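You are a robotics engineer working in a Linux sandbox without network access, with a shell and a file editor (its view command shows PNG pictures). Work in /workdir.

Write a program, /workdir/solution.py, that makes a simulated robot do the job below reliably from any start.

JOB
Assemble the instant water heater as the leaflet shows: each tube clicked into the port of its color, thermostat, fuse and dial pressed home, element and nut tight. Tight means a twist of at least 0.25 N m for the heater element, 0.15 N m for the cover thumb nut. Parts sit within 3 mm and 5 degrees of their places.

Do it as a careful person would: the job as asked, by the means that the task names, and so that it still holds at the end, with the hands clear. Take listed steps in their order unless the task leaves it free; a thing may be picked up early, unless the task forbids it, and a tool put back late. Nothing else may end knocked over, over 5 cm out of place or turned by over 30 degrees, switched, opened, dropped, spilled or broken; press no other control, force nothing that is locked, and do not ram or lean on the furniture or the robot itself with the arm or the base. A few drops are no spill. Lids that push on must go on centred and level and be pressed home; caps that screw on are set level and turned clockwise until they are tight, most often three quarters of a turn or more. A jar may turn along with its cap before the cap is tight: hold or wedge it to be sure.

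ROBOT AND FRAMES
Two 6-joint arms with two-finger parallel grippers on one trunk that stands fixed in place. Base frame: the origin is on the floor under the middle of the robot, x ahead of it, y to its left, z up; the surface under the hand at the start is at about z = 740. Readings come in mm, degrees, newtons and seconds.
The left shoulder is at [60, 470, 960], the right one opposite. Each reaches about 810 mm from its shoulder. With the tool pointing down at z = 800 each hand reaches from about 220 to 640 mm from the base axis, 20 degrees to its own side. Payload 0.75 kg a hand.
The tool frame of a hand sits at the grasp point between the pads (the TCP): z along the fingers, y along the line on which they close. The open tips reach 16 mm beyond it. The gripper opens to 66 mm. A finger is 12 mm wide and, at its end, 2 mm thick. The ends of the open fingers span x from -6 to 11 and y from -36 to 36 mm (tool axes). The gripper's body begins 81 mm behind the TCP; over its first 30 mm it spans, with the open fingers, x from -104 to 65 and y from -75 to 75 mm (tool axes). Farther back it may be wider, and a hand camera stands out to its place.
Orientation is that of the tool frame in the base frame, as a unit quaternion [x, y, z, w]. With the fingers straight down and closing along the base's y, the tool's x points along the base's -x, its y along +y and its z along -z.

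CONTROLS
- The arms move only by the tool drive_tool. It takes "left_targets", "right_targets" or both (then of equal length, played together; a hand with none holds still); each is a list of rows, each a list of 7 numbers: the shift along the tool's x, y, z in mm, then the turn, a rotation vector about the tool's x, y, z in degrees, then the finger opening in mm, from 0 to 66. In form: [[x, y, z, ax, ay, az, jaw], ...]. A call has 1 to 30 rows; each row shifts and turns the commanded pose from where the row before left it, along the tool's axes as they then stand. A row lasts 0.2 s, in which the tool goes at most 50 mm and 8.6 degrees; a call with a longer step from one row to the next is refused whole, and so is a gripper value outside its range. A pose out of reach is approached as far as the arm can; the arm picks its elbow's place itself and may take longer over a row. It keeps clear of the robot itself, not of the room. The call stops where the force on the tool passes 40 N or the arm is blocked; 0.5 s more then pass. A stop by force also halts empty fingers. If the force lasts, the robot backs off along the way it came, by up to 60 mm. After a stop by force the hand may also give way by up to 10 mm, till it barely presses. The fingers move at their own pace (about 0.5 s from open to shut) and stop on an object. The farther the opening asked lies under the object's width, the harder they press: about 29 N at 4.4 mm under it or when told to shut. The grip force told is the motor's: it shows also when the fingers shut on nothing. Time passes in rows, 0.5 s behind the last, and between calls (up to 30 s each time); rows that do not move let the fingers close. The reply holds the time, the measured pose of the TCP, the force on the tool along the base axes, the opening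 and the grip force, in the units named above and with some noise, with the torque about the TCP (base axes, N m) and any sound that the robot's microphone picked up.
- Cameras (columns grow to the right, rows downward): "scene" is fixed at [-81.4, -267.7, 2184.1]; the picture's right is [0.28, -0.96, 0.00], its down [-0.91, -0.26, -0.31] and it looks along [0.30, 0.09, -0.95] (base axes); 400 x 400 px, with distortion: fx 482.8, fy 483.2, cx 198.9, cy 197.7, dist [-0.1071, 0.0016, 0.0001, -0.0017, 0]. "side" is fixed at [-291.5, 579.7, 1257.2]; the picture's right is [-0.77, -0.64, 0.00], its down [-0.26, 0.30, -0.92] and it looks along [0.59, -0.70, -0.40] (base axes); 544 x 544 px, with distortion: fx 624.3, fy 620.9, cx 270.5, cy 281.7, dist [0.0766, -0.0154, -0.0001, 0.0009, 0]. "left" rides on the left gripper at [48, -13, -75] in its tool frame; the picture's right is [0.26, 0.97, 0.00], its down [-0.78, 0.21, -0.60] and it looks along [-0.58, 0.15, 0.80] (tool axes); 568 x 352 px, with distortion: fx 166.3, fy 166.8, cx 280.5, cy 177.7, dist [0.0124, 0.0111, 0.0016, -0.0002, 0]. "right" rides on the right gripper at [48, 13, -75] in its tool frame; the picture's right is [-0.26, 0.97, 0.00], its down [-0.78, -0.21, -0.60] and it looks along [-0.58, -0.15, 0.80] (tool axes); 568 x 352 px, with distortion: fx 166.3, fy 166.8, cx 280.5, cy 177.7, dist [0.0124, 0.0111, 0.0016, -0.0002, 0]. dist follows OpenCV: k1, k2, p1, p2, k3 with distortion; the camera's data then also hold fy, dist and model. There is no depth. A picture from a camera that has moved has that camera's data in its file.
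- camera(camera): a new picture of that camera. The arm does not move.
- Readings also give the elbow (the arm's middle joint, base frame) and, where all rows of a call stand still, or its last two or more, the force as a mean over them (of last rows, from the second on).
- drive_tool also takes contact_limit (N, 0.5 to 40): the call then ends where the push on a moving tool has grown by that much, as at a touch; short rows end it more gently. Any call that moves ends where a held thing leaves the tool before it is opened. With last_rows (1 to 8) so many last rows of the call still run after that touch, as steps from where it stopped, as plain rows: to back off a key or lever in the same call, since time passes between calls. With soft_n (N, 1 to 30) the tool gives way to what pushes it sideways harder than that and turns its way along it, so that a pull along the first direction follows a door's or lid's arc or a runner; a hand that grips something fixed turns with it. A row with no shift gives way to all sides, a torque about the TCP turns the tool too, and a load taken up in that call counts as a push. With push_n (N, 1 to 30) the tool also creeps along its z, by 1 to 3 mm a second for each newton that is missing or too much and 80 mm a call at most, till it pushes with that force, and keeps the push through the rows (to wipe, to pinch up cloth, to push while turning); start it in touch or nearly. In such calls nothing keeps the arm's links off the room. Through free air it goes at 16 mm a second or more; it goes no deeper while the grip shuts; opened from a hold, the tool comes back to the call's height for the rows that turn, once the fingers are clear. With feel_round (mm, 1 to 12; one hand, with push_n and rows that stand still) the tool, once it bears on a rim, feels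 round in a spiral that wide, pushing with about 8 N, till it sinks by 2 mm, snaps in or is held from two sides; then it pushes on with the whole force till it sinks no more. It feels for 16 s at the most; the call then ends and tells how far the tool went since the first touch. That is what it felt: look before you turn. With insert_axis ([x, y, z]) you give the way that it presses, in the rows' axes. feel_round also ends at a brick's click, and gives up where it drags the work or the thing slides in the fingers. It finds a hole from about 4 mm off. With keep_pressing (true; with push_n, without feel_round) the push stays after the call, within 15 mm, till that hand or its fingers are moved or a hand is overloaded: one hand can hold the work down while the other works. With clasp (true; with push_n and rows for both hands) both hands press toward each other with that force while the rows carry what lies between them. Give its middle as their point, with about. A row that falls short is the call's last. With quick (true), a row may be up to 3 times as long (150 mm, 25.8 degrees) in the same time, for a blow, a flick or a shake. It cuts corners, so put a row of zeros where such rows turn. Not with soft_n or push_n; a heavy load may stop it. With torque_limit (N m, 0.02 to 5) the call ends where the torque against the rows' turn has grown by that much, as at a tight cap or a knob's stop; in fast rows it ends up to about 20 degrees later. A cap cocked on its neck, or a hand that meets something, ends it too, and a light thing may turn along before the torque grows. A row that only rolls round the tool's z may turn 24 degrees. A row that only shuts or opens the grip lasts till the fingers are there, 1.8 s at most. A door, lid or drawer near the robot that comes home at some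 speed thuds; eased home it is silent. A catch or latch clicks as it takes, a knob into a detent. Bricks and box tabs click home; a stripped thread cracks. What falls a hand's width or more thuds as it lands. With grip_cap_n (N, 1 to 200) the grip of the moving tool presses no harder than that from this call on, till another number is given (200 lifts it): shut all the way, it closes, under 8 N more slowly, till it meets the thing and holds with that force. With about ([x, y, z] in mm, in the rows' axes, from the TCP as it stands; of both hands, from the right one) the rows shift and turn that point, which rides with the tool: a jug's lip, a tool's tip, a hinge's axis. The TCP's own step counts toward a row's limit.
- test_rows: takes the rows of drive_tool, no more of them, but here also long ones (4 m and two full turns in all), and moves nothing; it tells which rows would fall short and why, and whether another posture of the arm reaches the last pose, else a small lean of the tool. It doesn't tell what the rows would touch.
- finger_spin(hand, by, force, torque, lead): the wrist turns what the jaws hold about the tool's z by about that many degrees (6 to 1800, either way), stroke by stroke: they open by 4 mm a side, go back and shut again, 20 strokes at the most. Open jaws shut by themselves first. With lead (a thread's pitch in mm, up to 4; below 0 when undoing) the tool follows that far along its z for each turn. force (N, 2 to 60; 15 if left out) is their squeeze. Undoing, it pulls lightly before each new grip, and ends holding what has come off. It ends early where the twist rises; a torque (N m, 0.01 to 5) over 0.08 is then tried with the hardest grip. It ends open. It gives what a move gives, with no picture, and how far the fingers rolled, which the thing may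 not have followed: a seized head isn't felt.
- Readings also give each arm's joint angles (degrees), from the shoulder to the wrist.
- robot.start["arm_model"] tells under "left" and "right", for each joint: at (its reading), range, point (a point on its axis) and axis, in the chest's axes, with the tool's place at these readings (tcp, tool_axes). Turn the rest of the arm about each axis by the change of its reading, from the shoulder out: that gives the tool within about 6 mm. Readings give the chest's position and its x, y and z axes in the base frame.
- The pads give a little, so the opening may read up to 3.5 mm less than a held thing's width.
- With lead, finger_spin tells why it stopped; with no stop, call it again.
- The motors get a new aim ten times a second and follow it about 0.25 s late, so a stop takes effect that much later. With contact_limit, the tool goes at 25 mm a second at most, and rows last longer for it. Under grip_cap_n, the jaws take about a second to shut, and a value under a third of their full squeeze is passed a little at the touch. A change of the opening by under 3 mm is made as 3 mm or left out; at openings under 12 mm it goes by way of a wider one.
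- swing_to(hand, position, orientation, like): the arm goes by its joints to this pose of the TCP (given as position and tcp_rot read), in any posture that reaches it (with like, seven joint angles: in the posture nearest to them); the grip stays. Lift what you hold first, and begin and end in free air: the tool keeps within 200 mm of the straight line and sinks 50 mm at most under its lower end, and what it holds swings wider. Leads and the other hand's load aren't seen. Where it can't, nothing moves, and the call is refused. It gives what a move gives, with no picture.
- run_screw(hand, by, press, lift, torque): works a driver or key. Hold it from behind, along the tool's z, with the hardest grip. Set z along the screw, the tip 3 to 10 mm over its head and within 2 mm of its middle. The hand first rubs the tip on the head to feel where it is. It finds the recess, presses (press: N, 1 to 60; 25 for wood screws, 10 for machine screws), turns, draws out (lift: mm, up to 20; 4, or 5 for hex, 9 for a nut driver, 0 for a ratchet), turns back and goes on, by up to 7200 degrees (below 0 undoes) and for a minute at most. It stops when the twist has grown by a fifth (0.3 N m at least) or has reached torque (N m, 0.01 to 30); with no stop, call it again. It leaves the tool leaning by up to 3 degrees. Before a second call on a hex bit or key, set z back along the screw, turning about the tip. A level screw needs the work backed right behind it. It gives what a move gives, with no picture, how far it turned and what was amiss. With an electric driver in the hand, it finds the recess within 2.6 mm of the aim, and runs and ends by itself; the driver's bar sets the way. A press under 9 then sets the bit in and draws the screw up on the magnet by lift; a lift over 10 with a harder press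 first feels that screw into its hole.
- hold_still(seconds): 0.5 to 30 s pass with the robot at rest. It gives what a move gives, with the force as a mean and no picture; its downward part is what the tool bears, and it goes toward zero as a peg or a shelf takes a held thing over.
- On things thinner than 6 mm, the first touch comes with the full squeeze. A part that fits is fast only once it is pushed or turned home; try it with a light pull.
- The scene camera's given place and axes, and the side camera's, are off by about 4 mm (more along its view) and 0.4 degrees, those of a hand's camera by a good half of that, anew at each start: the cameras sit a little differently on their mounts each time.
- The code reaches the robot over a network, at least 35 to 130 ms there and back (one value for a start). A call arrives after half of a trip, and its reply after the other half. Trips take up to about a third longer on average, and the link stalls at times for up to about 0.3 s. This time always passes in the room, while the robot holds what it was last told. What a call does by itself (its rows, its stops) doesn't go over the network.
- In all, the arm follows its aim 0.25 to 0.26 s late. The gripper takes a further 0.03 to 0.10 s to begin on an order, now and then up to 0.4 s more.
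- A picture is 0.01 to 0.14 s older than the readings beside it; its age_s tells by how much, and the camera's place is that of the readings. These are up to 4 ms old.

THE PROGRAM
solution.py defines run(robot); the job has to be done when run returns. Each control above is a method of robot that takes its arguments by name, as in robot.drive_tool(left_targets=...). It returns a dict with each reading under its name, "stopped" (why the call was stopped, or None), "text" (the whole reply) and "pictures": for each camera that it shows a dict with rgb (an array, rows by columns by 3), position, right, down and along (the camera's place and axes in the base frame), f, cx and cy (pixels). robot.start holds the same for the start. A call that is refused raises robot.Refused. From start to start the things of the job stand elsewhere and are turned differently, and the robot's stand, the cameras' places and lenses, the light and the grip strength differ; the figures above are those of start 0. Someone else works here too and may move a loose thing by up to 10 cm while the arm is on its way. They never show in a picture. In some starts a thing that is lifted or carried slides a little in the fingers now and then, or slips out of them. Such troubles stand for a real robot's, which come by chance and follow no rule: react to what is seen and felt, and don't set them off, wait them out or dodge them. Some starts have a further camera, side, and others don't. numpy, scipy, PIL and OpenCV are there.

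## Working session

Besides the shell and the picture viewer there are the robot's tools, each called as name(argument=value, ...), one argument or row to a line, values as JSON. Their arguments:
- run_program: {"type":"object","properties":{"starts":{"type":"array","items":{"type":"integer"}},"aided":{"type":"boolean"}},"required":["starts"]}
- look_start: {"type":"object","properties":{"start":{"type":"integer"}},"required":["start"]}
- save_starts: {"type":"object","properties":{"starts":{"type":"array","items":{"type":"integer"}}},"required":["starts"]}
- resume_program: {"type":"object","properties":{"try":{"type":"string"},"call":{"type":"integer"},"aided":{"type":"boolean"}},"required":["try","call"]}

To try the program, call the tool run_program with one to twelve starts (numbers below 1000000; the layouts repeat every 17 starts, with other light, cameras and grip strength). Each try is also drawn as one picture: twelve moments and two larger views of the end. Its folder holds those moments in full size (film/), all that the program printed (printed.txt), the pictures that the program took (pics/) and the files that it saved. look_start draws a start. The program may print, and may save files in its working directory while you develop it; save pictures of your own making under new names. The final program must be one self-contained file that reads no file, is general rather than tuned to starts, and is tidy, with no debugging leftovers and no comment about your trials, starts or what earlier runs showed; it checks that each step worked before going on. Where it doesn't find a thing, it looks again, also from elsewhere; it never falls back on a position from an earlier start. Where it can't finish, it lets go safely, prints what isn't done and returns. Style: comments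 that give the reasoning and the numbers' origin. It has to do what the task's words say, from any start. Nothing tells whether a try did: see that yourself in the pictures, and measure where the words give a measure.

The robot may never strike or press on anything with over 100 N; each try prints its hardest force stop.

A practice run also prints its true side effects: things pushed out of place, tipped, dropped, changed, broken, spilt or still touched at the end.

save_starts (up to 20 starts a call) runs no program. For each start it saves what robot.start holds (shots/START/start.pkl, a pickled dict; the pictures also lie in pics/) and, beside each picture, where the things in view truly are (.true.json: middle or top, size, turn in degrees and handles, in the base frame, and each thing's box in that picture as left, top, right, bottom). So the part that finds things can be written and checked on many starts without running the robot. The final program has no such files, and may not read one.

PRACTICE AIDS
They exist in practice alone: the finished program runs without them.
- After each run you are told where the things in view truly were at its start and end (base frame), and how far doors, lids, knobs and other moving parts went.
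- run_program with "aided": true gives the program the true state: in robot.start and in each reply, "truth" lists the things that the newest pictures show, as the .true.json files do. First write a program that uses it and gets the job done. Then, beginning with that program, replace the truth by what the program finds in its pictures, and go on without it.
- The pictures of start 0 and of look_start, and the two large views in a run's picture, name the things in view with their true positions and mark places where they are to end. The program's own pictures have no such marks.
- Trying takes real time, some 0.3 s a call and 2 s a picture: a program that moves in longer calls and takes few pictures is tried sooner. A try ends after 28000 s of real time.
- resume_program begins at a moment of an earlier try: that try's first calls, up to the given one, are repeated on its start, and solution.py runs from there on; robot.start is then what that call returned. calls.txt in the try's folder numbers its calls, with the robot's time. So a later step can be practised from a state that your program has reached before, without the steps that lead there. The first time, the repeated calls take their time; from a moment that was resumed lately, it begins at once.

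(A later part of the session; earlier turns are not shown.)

```bash
cd /workdir; cat dev/say.sh; for s in 1 2 3 8 12; do echo "=== $s"; cut -c1-170 runs/026_start$s/say.txt | grep -v "^ *stroke" | tail -32; done
```

```text
#!/bin/bash
for d in /workdir/runs/$1_start*; do echo "$(basename $d): $(cut -c1-${2:-150} $d/say.txt | sed 's/(the readings are.*//;s/the commanded pose.*//;s/; the comm.*//' | tr '\n' ' ' | tr -s ' ')"; done
=== 1
gas:l0+-0.0
ele:l6+0.5
Trouble: the cover is not where it was seen.
   t 444  ['rest_cover', 'take', 'pick', 'straddle', 'ss', 'see_standing']
   ! 483 stopped in row 6 (left hand): the held thing left the tool; the commanded pose is now the measured one
Trouble: stopped in row 6 (left hand): the held thing left the tool; the commanded pose is now the measured one.
   t 483  ['rest_cover', 'set_down', 'approach', 'travel', 'move', 'travel', 'follow', 'send']
Trouble: the cover is not where it was seen.
   t 514  ['rest_cover', 'take', 'pick', 'straddle', 'ss', 'see_standing']
Trouble: the cover is not where it was seen.
   t 539  ['rest_cover', 'take', 'pick', 'straddle', 'ss', 'see_standing']
Trouble: the cover is not where it was seen.
   t 596  ['rest_cover', 'take', 'pick', 'straddle', 'ss', 'see_standing']
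Trouble: the cover is not where it was seen.
   t 617  ['rest_cover', 'take', 'pick', 'straddle', 'ss', 'see_standing']
Trouble: the cover is not where it was seen.
   t 643  ['rest_cover', 'take', 'pick', 'straddle', 'ss', 'see_standing']
Trouble: the cover is not where it was seen.
   t 660  ['rest_cover', 'take', 'pick', 'straddle', 'ss', 'see_standing']
Not done: thermostat, fuse, collet for the blue port, collet for the white port, collet for the red port, cover, thumb nut, dial, blue tube, white tube, red tube
=== 2
Trouble: stopped in row 6 (left hand): the held thing left the tool; the commanded pose is now the measured one.
   t 144  ['rest_cover', 'set_down', 'approach', 'travel', 'move', 'travel', 'follow', 'send']
gas:r0+0.2
   ! 367 stopped in row 7 (right hand): the held thing left the tool; the commanded pose is now the measured one
Trouble: stopped in row 7 (right hand): the held thing left the tool; the commanded pose is now the measured one.
   t 367  ['install', 'put_in', 'fetch', 'take', 'pick', 'slide', 'follow', 'send']
ele:r15+1.0
the:r0?+c
fus:r0+c
   ! 1030 stopped in row 6 (right hand): the force on the tool passed its limit at 40 N (the readings are from after the stop); the commanded pose is now the measured one
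col:r0+0.8
   ! 1107 stopped in row 6 (right hand): the force on the tool passed its limit at 40 N (the readings are from after the stop); the commanded pose is now the measured one
col:r0+0.9
col:r0+0.5
cov:r0+-0.1
Trouble: the thumb nut is not where it was seen.
   t 1293  ['install', 'put_in', 'fetch', 'take', 'pick', 'straddle', 'ss', 'see_standing']
Trouble: the thumb nut is not where it was seen.
   t 1321  ['install', 'put_in', 'fetch', 'take', 'pick', 'straddle', 'ss', 'see_standing']
Trouble: the thumb nut is not where it was seen.
   t 1350  ['install', 'put_in', 'fetch', 'take', 'pick', 'straddle', 'ss', 'see_standing']
Trouble: the thumb nut is not where it was seen.
   t 1378  ['install', 'put_in', 'fetch', 'take', 'pick', 'straddle', 'ss', 'see_standing']
Trouble: the thumb nut is not where it was seen.
   t 1432  ['install', 'put_in', 'fetch', 'take', 'pick', 'straddle', 'ss', 'see_standing']
Trouble: the thumb nut is not where it was seen.
   t 1460  ['install', 'put_in', 'fetch', 'take', 'pick', 'straddle', 'ss', 'see_standing']
Trouble: the thumb nut is not where it was seen.
   t 1488  ['install', 'put_in', 'fetch', 'take', 'pick', 'straddle', 'ss', 'see_standing']
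Trouble: the thumb nut is not where it was seen.
   t 1516  ['install', 'put_in', 'fetch', 'take', 'pick', 'straddle', 'ss', 'see_standing']
Not done: thumb nut, dial, red tube, white tube, blue tube
=== 3
Trouble: the gasket is not where it was seen.
   t 138  ['install', 'put_in', 'fetch', 'take', 'pick', 'straddle', 'ss', 'see_standing']
Trouble: the gasket is not where it was seen.
   t 287  ['install', 'put_in', 'fetch', 'take', 'pick', 'straddle', 'ss', 'see_standing']
Trouble: the gasket is not where it was seen.
   t 303  ['install', 'put_in', 'fetch', 'take', 'pick', 'straddle', 'ss', 'see_standing']
Trouble: the gasket is not where it was seen.
   t 319  ['install', 'put_in', 'fetch', 'take', 'pick', 'straddle', 'ss', 'see_standing']
Trouble: the gasket cannot be found.
   t 527  ['install', 'put_in', 'fetch', 'locate']
Trouble: the gasket cannot be found.
   t 637  ['install', 'put_in', 'fetch', 'locate']
Trouble: the gasket cannot be found.
   t 745  ['install', 'put_in', 'fetch', 'locate']
Trouble: the gasket cannot be found.
   t 856  ['install', 'put_in', 'fetch', 'locate']
Not done: gasket, element, thermostat, fuse, collet for the blue port, collet for the white port, collet for the red port, cover, thumb nut, dial, blue tube, white tube, 
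=== 8
gas:r0+0.0
ele:r18+1.2
the:r0-?+c
Trouble: the fuse does not go into its seat.
   t 996 +++++++ ['install', 'put_in']
fus:l0+c
col:r6+uuuuu0.8
col:r0+0.4
col:r0+uu1.1
cov:r0+1.1
Trouble: the thumb nut is not where it was seen.
   t 1440  ['install', 'put_in', 'fetch', 'take', 'pick', 'straddle', 'ss', 'see_standing']
Trouble: the thumb nut is not where it was seen.
   t 1468  ['install', 'put_in', 'fetch', 'take', 'pick', 'straddle', 'ss', 'see_standing']
Trouble: the thumb nut is not where it was seen.
   t 1497  ['install', 'put_in', 'fetch', 'take', 'pick', 'straddle', 'ss', 'see_standing']
Trouble: the thumb nut is not where it was seen.
   t 1524  ['install', 'put_in', 'fetch', 'take', 'pick', 'straddle', 'ss', 'see_standing']
Trouble: the thumb nut is not where it was seen.
   t 1579  ['install', 'put_in', 'fetch', 'take', 'pick', 'straddle', 'ss', 'see_standing']
Trouble: the thumb nut is not where it was seen.
   t 1608  ['install', 'put_in', 'fetch', 'take', 'pick', 'straddle', 'ss', 'see_standing']
Trouble: the thumb nut is not where it was seen.
   t 1636  ['install', 'put_in', 'fetch', 'take', 'pick', 'straddle', 'ss', 'see_standing']
Trouble: the thumb nut is not where it was seen.
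   t 1662  ['install', 'put_in', 'fetch', 'take', 'pick', 'straddle', 'ss', 'see_standing']
Not done: thumb nut, dial, blue tube, white tube, red tube
=== 12
Trouble: the gasket is not where it was seen.
   t 254  ['install', 'put_in', 'fetch', 'take', 'pick', 'straddle', 'ss', 'see_standing']
Trouble: the gasket is not where it was seen.
   t 267  ['install', 'put_in', 'fetch', 'take', 'pick', 'straddle', 'ss', 'see_standing']
Trouble: the gasket is not where it was seen.
   t 280  ['install', 'put_in', 'fetch', 'take', 'pick', 'straddle', 'ss', 'see_standing']
Trouble: the gasket is not where it was seen.
   t 294  ['install', 'put_in', 'fetch', 'take', 'pick', 'straddle', 'ss', 'see_standing']
Trouble: the gasket cannot be found.
   t 521  ['install', 'put_in', 'fetch', 'locate']
Trouble: the gasket cannot be found.
   t 632  ['install', 'put_in', 'fetch', 'locate']
Trouble: the gasket cannot be found.
   t 743  ['install', 'put_in', 'fetch', 'locate']
Trouble: the gasket cannot be found.
   t 853  ['install', 'put_in', 'fetch', 'locate']
Not done: gasket, element, thermostat, fuse, collet for the blue port, collet for the white port, collet for the red port, cover, thumb nut, dial, blue tube, white tube, 
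```

```bash
cd /workdir; cat src/a_geom.py src/b_parts.py src/c_see.py
```

```text
import collections
import dataclasses
import functools
import itertools

import cv2
import numpy as np
from scipy.optimize import least_squares
from scipy.spatial import ConvexHull
from scipy.spatial.transform import Rotation


class Trouble(Exception):
    """A step did not work; the text says what was seen or felt."""


class Stopped(Trouble):
    """The robot ended a move early."""


class GivenUp(Exception):
    """A step failed every time it was tried."""


# ---------------------------------------------------------------- poses
# Poses are 4 x 4 matrices in mm; angles are in degrees throughout.

def pose(axes=np.eye(3), origin=(0, 0, 0)):
    matrix = np.eye(4)
    matrix[:3, :3], matrix[:3, 3] = axes, origin
    return matrix


def inverse(matrix):
    return pose(matrix[:3, :3].T, -matrix[:3, :3].T @ matrix[:3, 3])


def carry(matrix, points):
    return np.asarray(points, float) @ matrix[:3, :3].T + matrix[:3, 3]


def about_y(angle):
    c, s = np.cos(np.radians(angle)), np.sin(np.radians(angle))
    return np.array([[c, 0, s], [0, 1, 0], [-s, 0, c]])


def about_z(angle):
    c, s = np.cos(np.radians(angle)), np.sin(np.radians(angle))
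    return np.array([[c, -s, 0], [s, c, 0], [0, 0, 1]])


def upright(origin, yaw=0):
    return pose(about_z(yaw), origin)


def shifted(matrix, x=0, y=0, z=0):
    return pose(matrix[:3, :3], matrix[:3, 3] + [x, y, z])


def from_twist(twist):
    """The pose of a shift and a rotation vector."""
    return pose(cv2.Rodrigues(np.radians(np.array(twist[3:], float)))[0], twist[:3])


def to_twist(matrix):
    return np.r_[matrix[:3, 3], Rotation.from_matrix(matrix[:3, :3]).as_rotvec(degrees=True)]


def heading(vector):
    return np.degrees(np.arctan2(vector[1], vector[0]))


def wrapped(angle, period=360):
    return (angle + period / 2) % period - period / 2


def tool_axes(yaw, lean=0):
    """Fingers down with the camera on the side opposite to `yaw`; `lean` swings the
    fingertips toward `yaw`. The closing line stays level, so a held part stays upright."""
    return about_z(yaw) @ about_y(180 - lean)


# ---------------------------------------------------------------- shapes

def ring(radius, z, x=0, y=0, count=None, start=0):
    """Points round a level circle, about 2 mm apart unless a count is given."""
    count = count or int(np.clip(np.pi * radius, 16, 48))
    angles = np.radians(start + np.arange(count) * 360 / count)
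    return np.c_[x + radius * np.cos(angles), y + radius * np.sin(angles), np.full(count, z)]


def rectangle(length, width, z, x=0, y=0):
    return np.array([[x + a * length / 2, y + b * width / 2, z] for a, b in ((1, 1), (-1, 1), (-1, -1), (1, -1))])


def segment(start, end, spacing=2.0):
    """Points and directions along a straight edge, clear of its corners."""
    start, way = np.array(start, float), np.subtract(end, start)
    length = np.linalg.norm(way)
    count = int(np.clip(length / spacing, 2, 40))
    shares = (np.arange(count) + 1) / (count + 1)
    return np.c_[start + shares[:, None] * way, np.tile(way / length, (count, 1))]


def solid(points):
    """The convex hull of points as planes (normal, offset); inside is negative."""
    return np.unique(ConvexHull(points).equations.round(6), axis=0)


def box(length, width, foot, top, x=0, y=0):
    return solid(np.r_[rectangle(length, width, foot, x, y), rectangle(length, width, top, x, y)])


def clearance(points, solids):
    """Each point's distance from the nearest solid (never too large)."""
    return np.min([(points @ planes[:, :3].T + planes[:, 3]).max(1) for planes in solids], 0)


def placed(solids, matrix):
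    return [planes @ inverse(matrix) for planes in solids]


def screened(points, eye, solids, margin):
    """Which points have one of the solids, grown by `margin`, between them and the eye."""
    hidden = np.zeros(len(points), bool)
    for planes in solids:
        height = points @ planes[:, :3].T + planes[:, 3] - margin
        slope = (eye - points) @ planes[:, :3].T
        crossing = -height / np.where(np.abs(slope) < 1e-9, 1e-9, slope)
        enters = np.where(slope < 0, crossing, 0).max(1)
        leaves = np.where(slope >= 0, crossing, 1).min(1)
        hidden |= np.maximum(enters, 0) < np.minimum(leaves, 1)
    return hidden


class Shape:
    """A thing's edges (to measure it), solids (what it hides) and colours (to find it)."""

    def __init__(self):
        self.edges = np.zeros((0, 6))
        self.drums, self.solids, self.patches = [], [], []
        self.corners = np.zeros((0, 3))

    def circle(self, radius, z, x=0, y=0):
        points = ring(radius, z, x, y)
        tangents = np.cross([0, 0, 1], points - [x, y, z]) / radius
        self.edges = np.r_[self.edges, np.c_[points, tangents]]
        return self

    def polygon(self, corners):
        sides = [segment(a, b) for a, b in zip(corners, np.roll(corners, -1, 0))]
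        self.edges = np.vstack([self.edges] + sides)
        return self

    def drum(self, radius, foot, top, x=0, y=0, rims=(True, True)):
        """An upright cylinder; `rims` tells whether its foot and its top show as edges."""
        for z in itertools.compress((foot, top), rims):
            self.circle(radius, z, x, y)
        self.drums.append((radius, foot, top, x, y))
        return self.hull(np.r_[ring(radius, foot, x, y, 20), ring(radius, top, x, y, 20)])

    def prism(self, corners, foot, with_foot=True):
        below = corners * [1, 1, 0] + [0, 0, foot]
        self.polygon(corners)
        if with_foot:
            self.polygon(below)
            self.edges = np.vstack([self.edges] + [segment(a, b) for a, b in zip(corners, below)])
        return self.hull(np.r_[corners, below])

    def hull(self, corners):
        self.solids.append(solid(corners))
        self.corners = np.r_[self.corners, corners]
        return self

    def patch(self, colour, points, around=None):
        """Points that have this colour, and points around them that have not."""
        self.patches.append((colour, np.array(points, float), True))
        if around is not None:
            self.patches.append((colour, around, False))
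        return self

    def outline(self, eye):
        """The edge points, with their directions, that the thing shows to this eye."""
        edges = [self.edges]
        for radius, foot, top, x, y in self.drums:
            towards = eye[:2] - [x, y]
            if np.hypot(*towards) > 2 * radius and top - foot > 4:
                spread = np.degrees(np.arccos(radius / np.hypot(*towards)))
                for side in (-spread, spread):
                    low = ring(radius, foot, x, y, 1, heading(towards) + side)[0]
                    edges.append(segment(low, low + [0, 0, top - foot]))
        edges = np.vstack(edges)
        return edges[~screened(edges[:, :3], eye, self.solids, -0.15)]


# ---------------------------------------------------------------- the things
# Sizes are measured in close-up pictures. A part's frame is the middle of its foot, the
# case's frame the middle of its top plate, with the ports along +y.
PORTS = {"blue": (-55, 48), "white": (0, 48), "red": (55, 48)}
HOLE, STUD, BRACKET, FUSE_RING = (-47, -20), (6, -20), (52, -5), (52, -43)
TABLE, TRAY, PLATE = 740, 744, 880
STAND_TOP, STAND_FRONT = 833, 195

CASE = Shape().polygon(rectangle(172, 132, 0)).circle(13.7, 0, *HOLE)
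CASE.drum(4, 0, 47, *STUD, rims=(False, False)).circle(3.1, 57.5, *STUD)
for _port in PORTS.values():
    CASE.drum(12, 0, 11.8, *_port).circle(6.4, 11.8, *_port)
CASE_BULK = [box(174, 134, TABLE - PLATE, 0), box(8, 8, 0, 58, *STUD), box(134, 24, 0, 12, 0, 48)]


@dataclasses.dataclass(eq=False)
class Kind:
    """A sort of part."""

    shape: Shape
    widths: dict            # its width between the pads for each way they may lie on it
    grip: float             # the fingertips' height over its foot
    aside: float = 0        # how far from its axis it is gripped
    ledge: float = 0        # the height of what the fingertips land on beside it; None if on nothing
    perch: float = 0        # how high its holder keeps it
    sunk: float = 0         # how much of it the holder hides
    draw: float = 6         # how far it is lifted straight out of its holder
    period: int = 0         # the turn after which it looks the same; 0 if it is round
    keyed: bool = False     # its turn in the seat matters
    face: tuple = None      # the height and the opening at which the fingertips can press on its top
    clicks: bool = False    # it is heard going home
    twist: float = 0        # the torque (N m) at which its thread is tight

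    @property
    def top(self):
        return self.shape.corners[:, 2].max()

    def holder(self, place):
        return placed([box(40, 40, -9, self.sunk)], place) if self.sunk else []


def all_round(width):
    return dict.fromkeys(range(0, 360, 15), width)


HOUSING = Kind(CASE, {}, grip=0, period=360)
# The gasket would squash across its middle, so it is taken by its wall.
GASKET = Kind(Shape().drum(21, 0, 8).circle(14.4, 8), all_round(8), grip=3, aside=17.7)
ELEMENT = Kind(Shape().prism(ring(21.8, 83, count=8), 70).circle(11.9, 86),
               all_round(44), grip=71, ledge=None, perch=3, draw=80, period=45, twist=0.25)
THERMOSTAT = Kind(Shape().prism(rectangle(29.2, 21.7, 20.3), 0).drum(4.2, 20.3, 36.3).drum(3, 36.3, 45, rims=(False, True)),
                  {0: 22, 90: 30, 180: 22, 270: 30}, grip=7, period=180, keyed=True, face=(20, 15), clicks=True)
FUSE = Kind(Shape().drum(7.3, 0, 15.8, rims=(False, True)).circle(7.7, 1.7), all_round(15), grip=7, face=(16, 0), clicks=True)
COLLET = Kind(Shape().drum(10.05, 6, 14).circle(5.65, 14).circle(4.3, 12.5), all_round(20), grip=8, draw=12, face=(14, 12))
COVER = Kind(Shape().prism(rectangle(162, 86, 35, -6), 0).drum(15, 35, 49).circle(4.8, 49)
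             .circle(5.3, 35, 46, 15).polygon(rectangle(52.5, 36, 35, -52.3)),
             all_round(30), grip=38, ledge=35, period=360, keyed=True)
NUT = Kind(Shape().drum(12.5, 2, 11).circle(3.45, 11.3), all_round(25), grip=4, twist=0.15)
DIAL = Kind(Shape().drum(14.9, 0, 13.6).circle(10.9, 14.9).circle(8, 14.9),
            all_round(30), grip=4, face=(14, 12), clicks=True)
TUBE = Kind(Shape().drum(7, 70, 99, rims=(True, False)).circle(6.4, 100).circle(3.85, 100).drum(4.05, 0, 70, rims=(True, False)),
            all_round(14), grip=76, ledge=None, sunk=32, draw=40, face=(100, 0), clicks=True)

# The first two patches of each thing are round, so they can be looked for before its turn is known.
CASE.patch("red", ring(9.2, 11.8, *PORTS["red"], 6), ring(22, 6, *PORTS["red"], 8))
CASE.patch("blue", ring(9.2, 11.8, *PORTS["blue"], 6), ring(22, 6, *PORTS["blue"], 8))
GASKET.shape.patch("orange", ring(17.7, 8, count=8), np.r_[ring(29, 4, count=8), ring(6, 4, count=4)])
ELEMENT.shape.patch("ivory", ring(7, 86, count=6), ring(18, 83, count=8)).patch("brass", ring(17, 83, count=8))
THERMOSTAT.shape.patch("brown", ring(8.5, 20.3, count=8), ring(27, 12, count=8))
FUSE.shape.patch("green", ring(3.5, 15.8, count=6), ring(16, 9, count=8))
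COLLET.shape.patch("grey", ring(8, 14, count=8)).patch("black", ring(1.5, 13, count=4))
COVER.shape.patch("black", ring(1.5, 49, count=4)).patch("grey", ring(10, 49, count=8))
COVER.shape.patch("yellow", rectangle(40, 26, 35, -52.3), rectangle(64, 50, 35, -52.3))
COVER.shape.patch("grey", np.r_[rectangle(40, 66, 35, 42), rectangle(70, 66, 35, -42)])
NUT.shape.patch("charcoal", ring(8.5, 11, count=8), ring(20, 6, count=8))
DIAL.shape.patch("ivory", ring(4, 14.9, count=6)).patch("pink", ring(9.5, 14.9, count=8), ring(22, 8, count=8))
# A tube has its own colour and stands in a black sleeve.
TUBE.shape.patch(None, np.r_[ring(5.2, 100, count=6), ring(3, 86, count=4), ring(1, 60, count=2)])
TUBE.shape.patch("black", ring(2, 14, count=4), ring(20, 0, count=8))


class Part:
    """One part. Its seat lies at `spot` on the case, its foot `home` above the plate when it is
    in. It first meets the seat `entry` higher than that and slides in freely down to `rest`.
    `place` is where it was last seen."""

    def __init__(self, name, kind, spot, home, entry, rest, colour=None):
        self.name, self.kind, self.colour = name, kind, colour
        self.seat, self.entry, self.rest = upright((*spot, home)), entry, rest
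        self.place = self.last_seen = None
        # It stands in its seat; it can no longer be taken out; it has clicked or is tight.
        self.fitted = self.caught = self.fast = False
        self.regripped = False

    def lose(self):
        if self.place is not None and not self.fitted:
            self.place, self.last_seen = None, self.place[:3, 3]


def all_parts():
    """The parts in the leaflet's order."""
    return [Part("gasket", GASKET, HOLE, 0, 3, 0),
            Part("element", ELEMENT, HOLE, -62, 70, 5),
            Part("thermostat", THERMOSTAT, BRACKET, 0, 3.5, 0.5),
            Part("fuse", FUSE, FUSE_RING, 0, 3, 0.5),
            *[Part(f"collet for the {colour} port", COLLET, spot, 5.8, 6, 1.8) for colour, spot in PORTS.items()],
            Part("cover", COVER, STUD, 0, 24, 0),
            Part("thumb nut", NUT, STUD, 49, 8.5, 5),
            Part("dial", DIAL, BRACKET, 36, 9, 7.5),
            *[Part(f"{colour} tube", TUBE, spot, 0, 19.8, 2.5, colour) for colour, spot in PORTS.items()]]


# ---------------------------------------------------------------- seeing

# Colours in the pictures, as shares of the table's red, green and blue, and a factor on the
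# tolerance for those that shade and reflections change the most.
COLOURS = {"orange": (1.12, 0.58, 0.31, 1), "brown": (0.67, 0.52, 0.42, 1), "green": (0.44, 0.74, 0.49, 1.2),
           "ivory": (1.33, 1.25, 1.15, 1), "brass": (0.85, 0.66, 0.31, 1.4), "yellow": (1.15, 0.96, 0.36, 1.3),
           "grey": (0.8, 0.8, 0.8, 1), "charcoal": (0.39, 0.38, 0.38, 1.1), "black": (0.24, 0.22, 0.19, 1.5),
           "pink": (1.03, 0.67, 0.57, 1), "red": (0.84, 0.27, 0.18, 2), "blue": (0.33, 0.46, 0.75, 1.5),
           "white": (1.05, 1.02, 0.99, 1.1)}


def tints(rgb):
    """Two colour contrasts and brightness, each in units of how much it varies over a part."""
    red, green, blue = np.moveaxis(np.log(np.add(rgb, 0.15)), -1, 0)
    return np.stack([(red - green) / 0.14, (blue - green) / 0.18, (red + green + blue) / 3 / 0.25], -1)


class Picture:
    """A picture with its lens, its camera's pose and the solids that stand in the view."""

    def __init__(self, data):
        self.rgb = data["rgb"].astype(np.float32)
        self.focal = np.array([data["f"], data.get("fy", data["f"])])
        self.centre = np.array([data["cx"], data["cy"]])
        self.dist = np.array(data.get("dist", np.zeros(5)), float)
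        axes = np.array([data["right"], data["down"], data["along"]]).T
        self.camera = pose(Rotation.from_matrix(axes).as_matrix(), data["position"])
        self.joints = self.tool = None
        self.screens = []

    def pixels(self, points):
        """Where points (base frame) show, by OpenCV's lens model."""
        local = carry(inverse(self.camera), points)
        depth = np.maximum(local[..., 2], 1)
        x, y = np.clip(local[..., 0] / depth, -3, 3), np.clip(local[..., 1] / depth, -3, 3)
        k1, k2, p1, p2, k3 = self.dist
        r2 = x * x + y * y
        gain = 1 + r2 * (k1 + r2 * (k2 + r2 * k3))
        bent = [x * gain + 2 * p1 * x * y + p2 * (r2 + 2 * x * x), y * gain + p1 * (r2 + 2 * y * y) + 2 * p2 * x * y]
        return np.stack(bent, -1) * self.focal + self.centre

    def shows(self, points, screens=()):
        pixels = self.pixels(points)
        inside = ((pixels > 4) & (pixels < np.array(self.rgb.shape[1::-1]) - 5)).all(1)
        inside[inside] = ~screened(points[inside], self.camera[:3, 3], [*self.screens, *screens], 1.2)
        return inside

    def tinted(self):
        """The picture's tints with exposure and cast taken out: its pale greys are mostly the table."""
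        rgb = cv2.GaussianBlur(self.rgb, (0, 0), 0.6)
        high, low = rgb.max(2), rgb.min(2)
        return tints(rgb / np.median(rgb[(high - low < 0.2 * high) & (high > np.percentile(high, 60))], 0))

    def likeness(self, colour, points):
        """From 0 to 1, how nearly the picture has this colour at the points."""
        pixels = np.clip(self.pixels(points).round().astype(int), 0, np.array(self.rgb.shape[1::-1]) - 1)
        *rgb, tolerance = COLOURS[colour]
        off = (self.tinted[pixels[..., 1], pixels[..., 0]] - tints(rgb)) / tolerance
        return np.exp(-np.sum(off ** 2, -1) / 2)

    def edges_near(self, pixels, normals, span):
        """For each pixel, the offset along its normal to the best colour step within `span`,
        and that step's strength. Near steps are preferred to strong ones farther off."""
        offsets = np.arange(-span - 1, span + 1.01, 0.5)
        along = normals[:, ::-1] * [-1, 1]
        grid = pixels[:, None] + offsets[:, None] * normals[:, None]
        profile = 0
        for aside in (-0.7, 0, 0.7):
            spots = (grid + aside * along[:, None]).astype(np.float32)
            profile += cv2.remap(self.rgb, spots, None, cv2.INTER_CUBIC, borderMode=cv2.BORDER_REPLICATE) / 3
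        steps = np.linalg.norm(profile[:, 2:] - profile[:, :-2], axis=2)
        before, middle, after = steps[:, :-2], steps[:, 1:-1], steps[:, 2:]
        peaks = middle * (middle >= before) * (middle > after)
        best = (np.sqrt(peaks) * np.exp(-(offsets[2:-2] / span) ** 2)).argmax(1)
        at = np.arange(len(best)), best
        fine = (before[at] - after[at]) / (before[at] - 2 * middle[at] + after[at] - 1e-6) / 4
        return offsets[2:-2][best] + np.clip(fine, -0.5, 0.5), peaks[at]


class Match:
    """A measured pose: `count` edge points were in view, the share `support` lay on edges."""

    def __init__(self, place, support, count, spread):
        self.place, self.support, self.count, self.spread = place, support, count, spread


FAINTEST_EDGE = 8      # grey levels a pixel; the cameras' grain reaches about half of that


def measure(shape, guess, sigma, pictures, spans=(4, 3, 2, 1.5), screens=(), start=np.zeros(6), pivot=np.eye(4)):
    """Move the shape till its edges lie on those in the pictures.

    `sigma` is how far it may be from `guess` (mm and degrees, in the frame `pivot` on it). Each
    pass looks `span` pixels to both sides of the drawn edges and takes robust Gauss-Newton steps.
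    """
    twist, before, after = np.array(start, float), guess @ pivot, inverse(pivot)
    prior = np.diag(1 / np.maximum(sigma, 1e-3) ** 2)
    for span in spans:
        place, found, count = before @ from_twist(twist) @ after, [], 0
        for picture in pictures:
            edges = shape.outline(carry(inverse(place), picture.camera[:3, 3]))
            edges = edges[picture.shows(carry(place, edges[:, :3]), screens)]
            if len(edges):
                pixels = picture.pixels(carry(place, edges[:, :3]))
                along = picture.pixels(carry(place, edges[:, :3] + 0.1 * edges[:, 3:])) - pixels
                normals = along[:, ::-1] * [-1, 1] / (np.linalg.norm(along, axis=1)[:, None] + 1e-9)
                offset, strength = picture.edges_near(pixels, normals, span)
                keep = strength > FAINTEST_EDGE
                found.append((picture, edges[keep, :3], (pixels + offset[:, None] * normals)[keep], normals[keep]))
                count += len(edges)
        if count < 12:
            return Match(guess, 0, count, np.array(sigma, float))

        def misses(trial):
            moved = before @ from_twist(trial) @ after
            return np.concatenate([((picture.pixels(carry(moved, points)) - seen) * normals).sum(1)
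                                   for picture, points, seen, normals in found])

        miss = misses(twist)
        slopes = np.array([misses(twist + step) - miss for step in 0.01 * np.eye(6)]).T / 0.01
        for _ in range(4):
            # Neighbouring points err alike, so each counts as good to 0.7 px only.
            weight = 1 / (1 + (4 * miss / span) ** 2) / 0.7 ** 2
            information = slopes.T @ (weight[:, None] * slopes) + prior
            step = np.linalg.solve(information, slopes.T @ (weight * miss) + prior @ twist)
            twist, miss = twist - step, miss - slopes @ step
    spread = np.sqrt(np.diag(np.linalg.inv(information)))
    return Match(before @ from_twist(twist) @ after, np.sum(np.abs(miss) < 0.7) / count, count, spread)


def measure_widely(shape, guess, sigma, pictures, starts, within=np.inf, pivot=np.eye(4), **options):
    """The best supported of several measurements that begin at different twists. Print and
    glare lend chance support to wrong poses, so one `within` mm off the guess counts 40 % less."""
    def merit(match):
        off = np.linalg.norm(((match.place - guess) @ pivot)[:3, 3])
        return match.support * np.sqrt(match.count) * np.exp(-(off / within) ** 2 / 2)

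    return max((measure(shape, guess, sigma, pictures, start=start, pivot=pivot, **options) for start in starts), key=merit)


def grid(reach, step):
    """Starting twists on a level grid, the middle first."""
    marks = sorted(np.arange(-reach, reach + 0.1, step), key=abs)
    return [(x, y, 0, 0, 0, 0) for x in marks for y in marks]


def colour_matches(shape, own_colour, picture, ground, turns):
    """The few poses at which the shape's colours show best, with its first patch over one of the
    points `ground` and with one of the turns."""
    pivot = shape.patches[0][1].mean(0) * [1, 1, 0]
    spots, yaws, scores = ground, np.zeros(len(ground)), np.ones(len(ground))
    for index, (colour, points, present) in enumerate(shape.patches):
        if index == 2:
            yaws = np.tile(turns, len(spots))
            spots, scores = spots.repeat(len(turns), 0), scores.repeat(len(turns))
        turned = (points - pivot) @ Rotation.from_rotvec(np.outer(yaws, [0, 0, -1]), degrees=True).as_matrix()
        likeness = picture.likeness(colour or own_colour, spots[:, None] + turned).mean(1)
        scores = scores * (likeness if present else 1 - likeness)
        keep = np.argsort(-scores)[:min(np.sum(scores > 0.1 ** (index + 1)), 400 if index else len(scores))]
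        if not len(keep):
            return []
        spots, yaws, scores = spots[keep], yaws[keep], scores[keep]
    places = []
    while scores.any() and len(places) < 8:
        best = scores.argmax()
        places.append(upright(spots[best], yaws[best]) @ upright(-pivot))
        scores[np.linalg.norm(spots - spots[best], axis=1) < 15] = 0
    return places


def colour_score(shape, own_colour, picture, place):
    """From 0 to 1, how well the picture has the shape's colours at this pose."""
    shares = [abs(picture.likeness(colour or own_colour, carry(place, points)).mean() - (not present))
              for colour, points, present in shape.patches]
    return np.prod(shares) ** (1 / len(shares))
```

```bash
cd /workdir; cat src/d_arm.py
```

```text
# ---------------------------------------------------------------- the arms

# The fingers as a hand's camera shows them (tool axes; y from the pad outward): the tip's
# two corners and the edges that run back from them, then the hulls of tip and root.
TIP_Z, TIP_FRONT, TIP_BACK = 16.0, 8.9, -1.3
FINGER_EDGES = [((TIP_FRONT, 0, TIP_Z), (TIP_BACK, 0, 15.8)),
                ((TIP_BACK, 0, 15.8), (-11.6, 2.8, -14.7)),
                ((TIP_FRONT, 0.6, TIP_Z), (12.3, 7.4, 0.3))]
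FINGER_HULLS = [[(TIP_FRONT, 0, TIP_Z), (TIP_FRONT, 0.7, TIP_Z), (TIP_BACK, 0, TIP_Z), (TIP_BACK, 0.7, TIP_Z),
                 (19, 5, -39), (21, 25, -40), (-27, 7, -59), (-27, 32, -59)],
                [(19, 5, -39), (27, 7, -47), (32, 7, -55), (19, 29, -39), (27, 29, -47), (32, 29, -55),
                 (-27, 7, -59), (-27, 36, -59), (20, 7, -72), (20, 36, -72)]]
OPEN = 66

PINCH = np.array([3.0, 0, TIP_Z])      # where a part's axis crosses the fingertips: well within their width

# Newton metres a degree of each joint's spring, from the force readings while pressing.
STIFFNESS = np.array([1.15, 4.2, 4.0, 0.8, 0.7, 0.39])
SHOULDER, ELBOW, WRIST, ROLL = np.eye(6)[[1, 2, 4, 5]]
UPRIGHT = -8.0                         # the shoulder's angle with the elbow just ahead of it


def finger_points(points, opening, side):
    return (np.array(points, float) + [0, opening / 2, 0]) * [1, side, 1]


@functools.cache
def hand_points(opening):
    """Points on the fingers (7 mm apart at most), the camera and the gripper's body (10 mm)."""
    tip, root = np.array(FINGER_HULLS[0]), np.array(FINGER_HULLS[1])
    back = [(1 - up) * ((1 - across) * tip[1] + across * tip[3]) + up * ((1 - across) * tip[5] + across * tip[7])
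            for up in np.linspace(0, 1, 13) for across in np.linspace(0, 1, 2 + int(6 * up))]
    fingers = [finger_points(np.vstack([tip, root, back]), opening, side) for side in (1, -1)]
    body = [(x, y, -81) for x in np.linspace(-104, 65, 18) for y in np.linspace(-75, 75, 16)]
    rim = [(x, y, -111) for x, y, _ in body if x in (-104, 65) or abs(y) == 75]
    camera = [(x, y, -66) for x in (36, 46, 56, 65) for y in np.linspace(-30, 30, 7)]
    return np.vstack([*fingers, body, rim, camera])


class Arm:
    """One arm. Goals are true poses of the tool: `offsets` and `base` turn readings into them.

    The joints run from the shoulder out: waist, shoulder, elbow, forearm roll, wrist, tool roll.
    """

    def __init__(self, robot, side):
        self.robot, self.side = robot, side
        model = robot.start["arm_model"][side]
        points = np.array(model["point"])
        self.shoulder = points[1] + robot.start["chest position"]
        upper = points[3] - points[1]
        self.lengths = [np.linalg.norm(v) for v in (upper, points[5] - points[3], model["tcp"] - points[5])]
        # The upper arm is cranked: it leans this much when the shoulder reads zero.
        outward = (points[5] - points[1])[:2] / np.linalg.norm((points[5] - points[1])[:2])
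        self.crank = np.degrees(np.arctan2(upper[:2] @ outward, upper[2])) - model["at"][1]
        self.limits = np.delete(model["range"], 2, 0)
        self.offsets, self.base = np.zeros(6), np.zeros(3)
        self.jaw, self.heard, self.parked, self.fingers_seen = OPEN, "", False, False
        self.note(robot.start)
        self.aim = self.joints.copy()
        tool = pose(np.transpose(model["tool_axes"]), np.add(model["tcp"], robot.start["chest position"]))
        self.mount = self.read_mount = from_twist(to_twist(inverse(tool) @ Picture(robot.start["pictures"][side]).camera))

    # ---- kinematics

    def forward(self, joints):
        waist = about_z(joints[0])
        forearm = waist @ about_y(joints[1] + joints[2])
        axes = forearm @ about_z(joints[3]) @ about_y(joints[4]) @ about_z(joints[5])
        links = np.array([(waist @ about_y(joints[1] + self.crank))[:, 2], forearm[:, 2], axes[:, 2]])
        return pose(axes, self.shoulder + self.lengths @ links)

    def backward(self, tool):
        """The joints (elbow up, wrist bent down) for a pose; the arm straightens toward one too far."""
        upper, fore, hand = self.lengths
        wrist = tool[:3, 3] - hand * tool[:3, 2] - self.shoulder
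        reach = min(np.linalg.norm(wrist), upper + fore)
        bend = np.arccos(np.clip((reach ** 2 - upper ** 2 - fore ** 2) / (2 * upper * fore), -1, 1))
        rise = np.arctan2(np.hypot(*wrist[:2]), wrist[2]) - np.arctan2(fore * np.sin(bend), upper + fore * np.cos(bend))
        rest = (about_z(heading(wrist)) @ about_y(np.degrees(rise + bend))).T @ tool[:3, :3]
        return np.array([heading(wrist), np.degrees(rise) - self.crank, np.degrees(bend) + self.crank,
                         heading(rest[:, 2]), np.degrees(np.arccos(np.clip(rest[2, 2], -1, 1))),
                         heading(rest[2] * [-1, 1, 0])])

    def true_pose(self, joints):
        return shifted(self.forward(joints + self.offsets), *self.base)

    def joints_for(self, tool):
        return self.backward(shifted(tool, *-self.base)) - self.offsets

    def reaches(self, tool, bend=16):
        """Whether the pose leaves the joints room, and the elbow ahead of the shoulder and `bend` short of straight."""
        joints = self.joints_for(tool)
        room = np.minimum(joints - self.limits[:, 0], self.limits[:, 1] - joints)
        return room.min() > 5 and joints[1] > UPRIGHT and joints[2] - self.crank > bend and joints[4] > 10

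    def jacobian(self, joints, point=(0, 0, 0)):
        """How a point of the tool moves (mm) for a degree of each joint."""
        here = carry(self.true_pose(joints), point)
        return np.array([carry(self.true_pose(joints + step), point) - here for step in 0.01 * np.eye(6)]).T / 0.01

    @property
    def tool(self):
        return self.true_pose(self.joints)

    # ---- moving

    def note(self, reply):
        self.reply = reply
        axes = Rotation.from_quat(reply[self.side + "_tcp_rot"]).as_matrix()
        self.joints = self.backward(pose(axes, reply[self.side + "_position"]))
        self.opening = reply[self.side + "_grip_width"]
        self.heard += reply["text"]

    def call(self, control, **arguments):
        try:
            self.note(control(**arguments))
        except self.robot.Refused as refusal:
            raise Stopped(f"a move was refused ({refusal})") from refusal

    def slack(self, joints):
        """How far an aim leads its joint at rest, and half the band in which friction holds the
        joint still. Both are from moves to and fro; they grow with the weight a joint bears."""
        upper, fore = np.sin(np.radians([joints[1] + self.crank, joints[1] + joints[2]]))
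        hand = self.forward(joints * [0, 1, 1, 1, 1, 1])[0, 2]
        shoulder, elbow = 0.8 * upper + 0.66 * fore + 0.2 * hand, 0.78 * fore + 0.35 * hand
        return np.array([0, -shoulder, -elbow, 0, 0.1, 0]), np.array([0.33, 0.6 * max(shoulder, 0.5), 0.42, 0.16, 0.16, 0.25])

    def send(self, aims):
        """Play one row to each of these joint aims."""
        poses = [self.forward(joints) for joints in [self.aim, *aims]]
        rows = [[*to_twist(inverse(a) @ b).tolist(), float(self.jaw)] for a, b in zip(poses, poses[1:])]
        for first in range(0, len(rows), 30):
            self.call(self.robot.drive_tool, **{self.side + "_targets": rows[first:first + 30]})
            if self.reply["stopped"] or "out of reach" in self.reply["text"]:
                self.aim = self.joints.copy()
                raise Stopped(self.reply["stopped"] or "a pose was out of reach")
        self.aim = np.array(aims[-1])

    def take_over(self):
        """Rows count from the commanded pose, so set that to one that is known."""
        tool = shifted(self.forward(self.joints), z=5)
        self.call(self.robot.swing_to, hand=self.side, position=tool[:3, 3].tolist(),
                  orientation=Rotation.from_matrix(tool[:3, :3]).as_quat().tolist(), like=self.reply[self.side + "_joint angles"])
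        self.aim = self.backward(tool)

    def follow(self, path, pace):
        """Run along closely spaced joint angles at up to `pace` mm a row, easing in and out.

        On the way each aim leads its joint by the friction band, so that all joints start
        together; at the end it goes back to the band's middle.
        """
        path = np.array(path)
        steps = np.array([to_twist(inverse(self.forward(a)) @ self.forward(b)) for a, b in zip(path, path[1:])])
        # A row may turn 8.6 degrees; the eased profile peaks at 1.5 times its mean.
        rows = np.r_[0, np.cumsum(np.maximum(np.linalg.norm(steps[:, :3], axis=1) / pace,
                                             np.linalg.norm(steps[:, 3:], axis=1) / 6.5) + 1e-6)]
        shares = np.linspace(0, 1, int(1.5 * rows[-1]) + 4)
        shares = shares ** 2 * (3 - 2 * shares)
        timed = np.array([np.interp(rows[-1] * shares, rows, column) for column in path.T]).T
        going = np.clip(np.diff(timed, axis=0) / np.diff(shares)[:, None] / 0.4, -1, 1)
        aims = [joints + lead + way * band for joints, way in zip(timed[1:], going) for lead, band in [self.slack(joints)]]
        self.send(aims + [aims[-1], path[-1] + self.slack(path[-1])[0]])

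    def line(self, start, goal):
        """Joint angles that take the TCP straight from the joints `start` to the pose `goal`."""
        begin = self.true_pose(start)
        turn = Rotation.from_matrix(begin[:3, :3].T @ goal[:3, :3]).as_rotvec()
        return [self.joints_for(pose(begin[:3, :3] @ cv2.Rodrigues(share * turn)[0], begin[:3, 3] + share * (goal - begin)[:3, 3]))
                for share in np.linspace(0, 1, 12)]

    def slide(self, z, pace=8):
        """Straight up or down."""
        self.follow(self.line(self.joints, shifted(self.tool, z=z)), pace)

    def raised(self, joints, height):
        """The joints with the shoulder alone turned so that the tool stands that much higher."""
        return joints + SHOULDER * height / self.jacobian(joints)[2, 1]

    def over(self, joints, points, level):
        """The joints raised, if need be, till the tool's points clear `level`.

        The shoulder does it until the upper arm is upright and then the elbow, for an elbow
        that goes behind the shoulder can meet what hangs on the wall.
        """
        for _ in range(5):
            missing = max(0, level - carry(self.true_pose(joints), points)[:, 2].min())
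            way = SHOULDER if joints[1] > UPRIGHT else ELBOW - WRIST
            joints = joints + way * min(missing, 100) / (self.jacobian(joints)[2] @ way)
            joints[1] = max(joints[1], UPRIGHT)
        return joints

    def travel(self, goal, points, level):
        """Up till the tool's points clear `level`, across, and down to the joints `goal`."""
        start, end = self.over(self.joints, points, level), self.over(goal, points, level)
        across = [self.over(joints, points, level) for joints in np.linspace(start, end, 16)]
        for leg in (np.linspace(self.joints, start, 4), across, np.linspace(end, goal, 4)):
            if np.abs(leg[0] - leg[-1]).max() > 0.3:
                self.follow(leg, 35)

    def nudge(self, step):
        """Turn the wrist's light joints by `step`, in swings that die away and so shake their friction out."""
        swing = np.array([0, 0, 0, 0.3, -0.3, 0.4])
        self.send([self.aim + np.r_[0, 0, 0, step] + swing * size for size in (1.5, -1.5, 1, -1, 0)])

    def dip(self, depth):
        """Go down (or up) by the shoulder alone, while friction keeps the other joints where they are.

        From rest this takes up only most of the friction and so falls short; going on, it is exact.
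        """
        lead, band = self.slack(self.joints)
        taken = np.sign(depth) * (self.aim - self.joints - lead)[1]
        start = self.aim + SHOULDER * np.sign(depth) * max(0, 0.6 * band[1] - taken)
        way = self.raised(self.joints, -depth) - self.joints
        shares = np.linspace(0, 1, int(abs(depth) / 3) + 3)[1:]
        self.send([start + way * share * (2 - share) for share in shares])

    def circle(self, point, radius, turns=2):
        """Let the wrist's aim lead a point of the tool round a level circle while it bears on something.

        The shaking lets the elbow give way to the load, about 4 N, so its aim makes up for that.
        """
        middle = self.aim + ELBOW * self.torques(self.joints, 4, point) / STIFFNESS
        shares = np.linspace(0, 1, 7 * turns + 3)[1:]
        spots = radius * np.minimum(1, 6 * np.minimum(shares, 1 - shares)) * np.exp(2j * np.pi * (turns + 0.3) * shares)
        self.send([middle + self.bent(point, [spot.real, spot.imag]) for spot in spots] + [self.aim])

    def torques(self, joints, force, point):
        """The joints' torques that press a point of the tool straight down with `force`."""
        return -force * np.degrees(self.jacobian(joints, point)[2]) / 1000

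    def bent(self, point, shift):
        """The step of the wrist's two joints that moves a point of the tool by a level shift."""
        return np.r_[0, 0, 0, np.linalg.solve(self.jacobian(self.joints, point)[:2, 3:5], shift), 0]

    def pushing(self, joints, force, point):
        """The aim with which the springs press a point of the tool straight down with `force`."""
        lead, band = self.slack(joints)
        wound = self.torques(joints, force, point) / STIFFNESS
        return joints + lead + wound + np.clip(wound, -band, band)

    def ease(self, aim, rows=6):
        self.send(np.linspace(self.aim, aim, rows + 1)[1:])

    def roll(self, angle):
        """Turn the tool about the line through PINCH. Only the wrist takes part."""
        angles = np.linspace(0, angle, int(abs(angle) / 6.5) + 3)[1:]
        strays = [carry(self.true_pose(self.joints + ROLL * turn), PINCH) - carry(self.tool, PINCH) for turn in angles]
        self.send([self.aim + ROLL * turn + self.bent(PINCH, -stray[:2]) for turn, stray in zip(angles, strays)])

    def relax(self):
        """Take all load off the springs."""
        self.ease(self.joints + self.slack(self.joints)[0], 4)

    def grip(self, opening):
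        self.jaw = min(opening, OPEN)
        self.send([self.aim] * 2)

    # ---- looking

    def look(self):
        picture = Picture(self.robot.camera(camera=self.side)["pictures"][self.side])
        # The camera's pose is given with more digits than the tool's.
        self.joints = picture.joints = self.backward(picture.camera @ inverse(self.read_mount))
        picture.opening = self.opening
        return self.corrected(picture)

    def corrected(self, picture):
        picture.tool = self.true_pose(picture.joints)
        picture.camera = picture.tool @ self.mount
        hulls = [solid(finger_points(hull, picture.opening, side)) for hull in FINGER_HULLS for side in (1, -1)]
        picture.screens = placed(hulls, picture.tool)
        return picture

    def find_fingers(self, picture):
        """Set the camera's place on the hand by where the open fingertips show."""
        tips = Shape()
        tips.edges = np.vstack([segment(*finger_points(edge, picture.opening, side), spacing=1)
                                for edge in FINGER_EDGES for side in (1, -1)])
        picture.screens = []
        starts = [(x, y, 0, 0, 0, 0) for x in (-4, 0, 4) for y in (-3, 0, 3)]
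        match = measure_widely(tips, picture.tool, (4, 4, 4, 0, 0, 0), [picture], starts, spans=(6, 4, 3, 2, 1.5))
        if match.support > 0.7:
            self.mount, self.fingers_seen = inverse(match.place) @ picture.camera, True
        self.corrected(picture)

    def calibrate(self, sightings, landmark, known):
        """Fit joint offsets and the camera's seat so that all (picture, pose seen) of one
        upright thing agree. Returns that thing's pose, which stays as it is if `known`."""
        seen = [(picture.joints, inverse(picture.camera) @ place) for picture, place in sightings]
        mount = self.mount

        def adopt(values):
            self.offsets, self.base, self.mount = values[:6], values[6:9], mount @ from_twist(values[9:15])
            return landmark @ upright(values[15:18], values[18])

        # What is likely beforehand: the wrist is off by degrees, the strong joints by less;
        # the fingertips fix the camera's place to 0.3 mm and the task gives its turn.
        likely = np.r_[0.7, 0.7, 0.7, 3, 3, 4, 3, 3, 1, [0.3] * 3, [0.3] * 3, [0.01] * 4 if known else [30, 30, 0.01, 30]]

        def errors(values):
            thing = adopt(values)
            twists = [to_twist(inverse(thing) @ self.true_pose(joints) @ self.mount @ place) for joints, place in seen]
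            return np.r_[np.ravel(np.array(twists) / ([0.6] * 3 + [0.2] * 3)), values / likely]

        result = least_squares(errors, np.r_[self.offsets, self.base, np.zeros(10)], loss="soft_l1", f_scale=2)
        return adopt(result.x)
```

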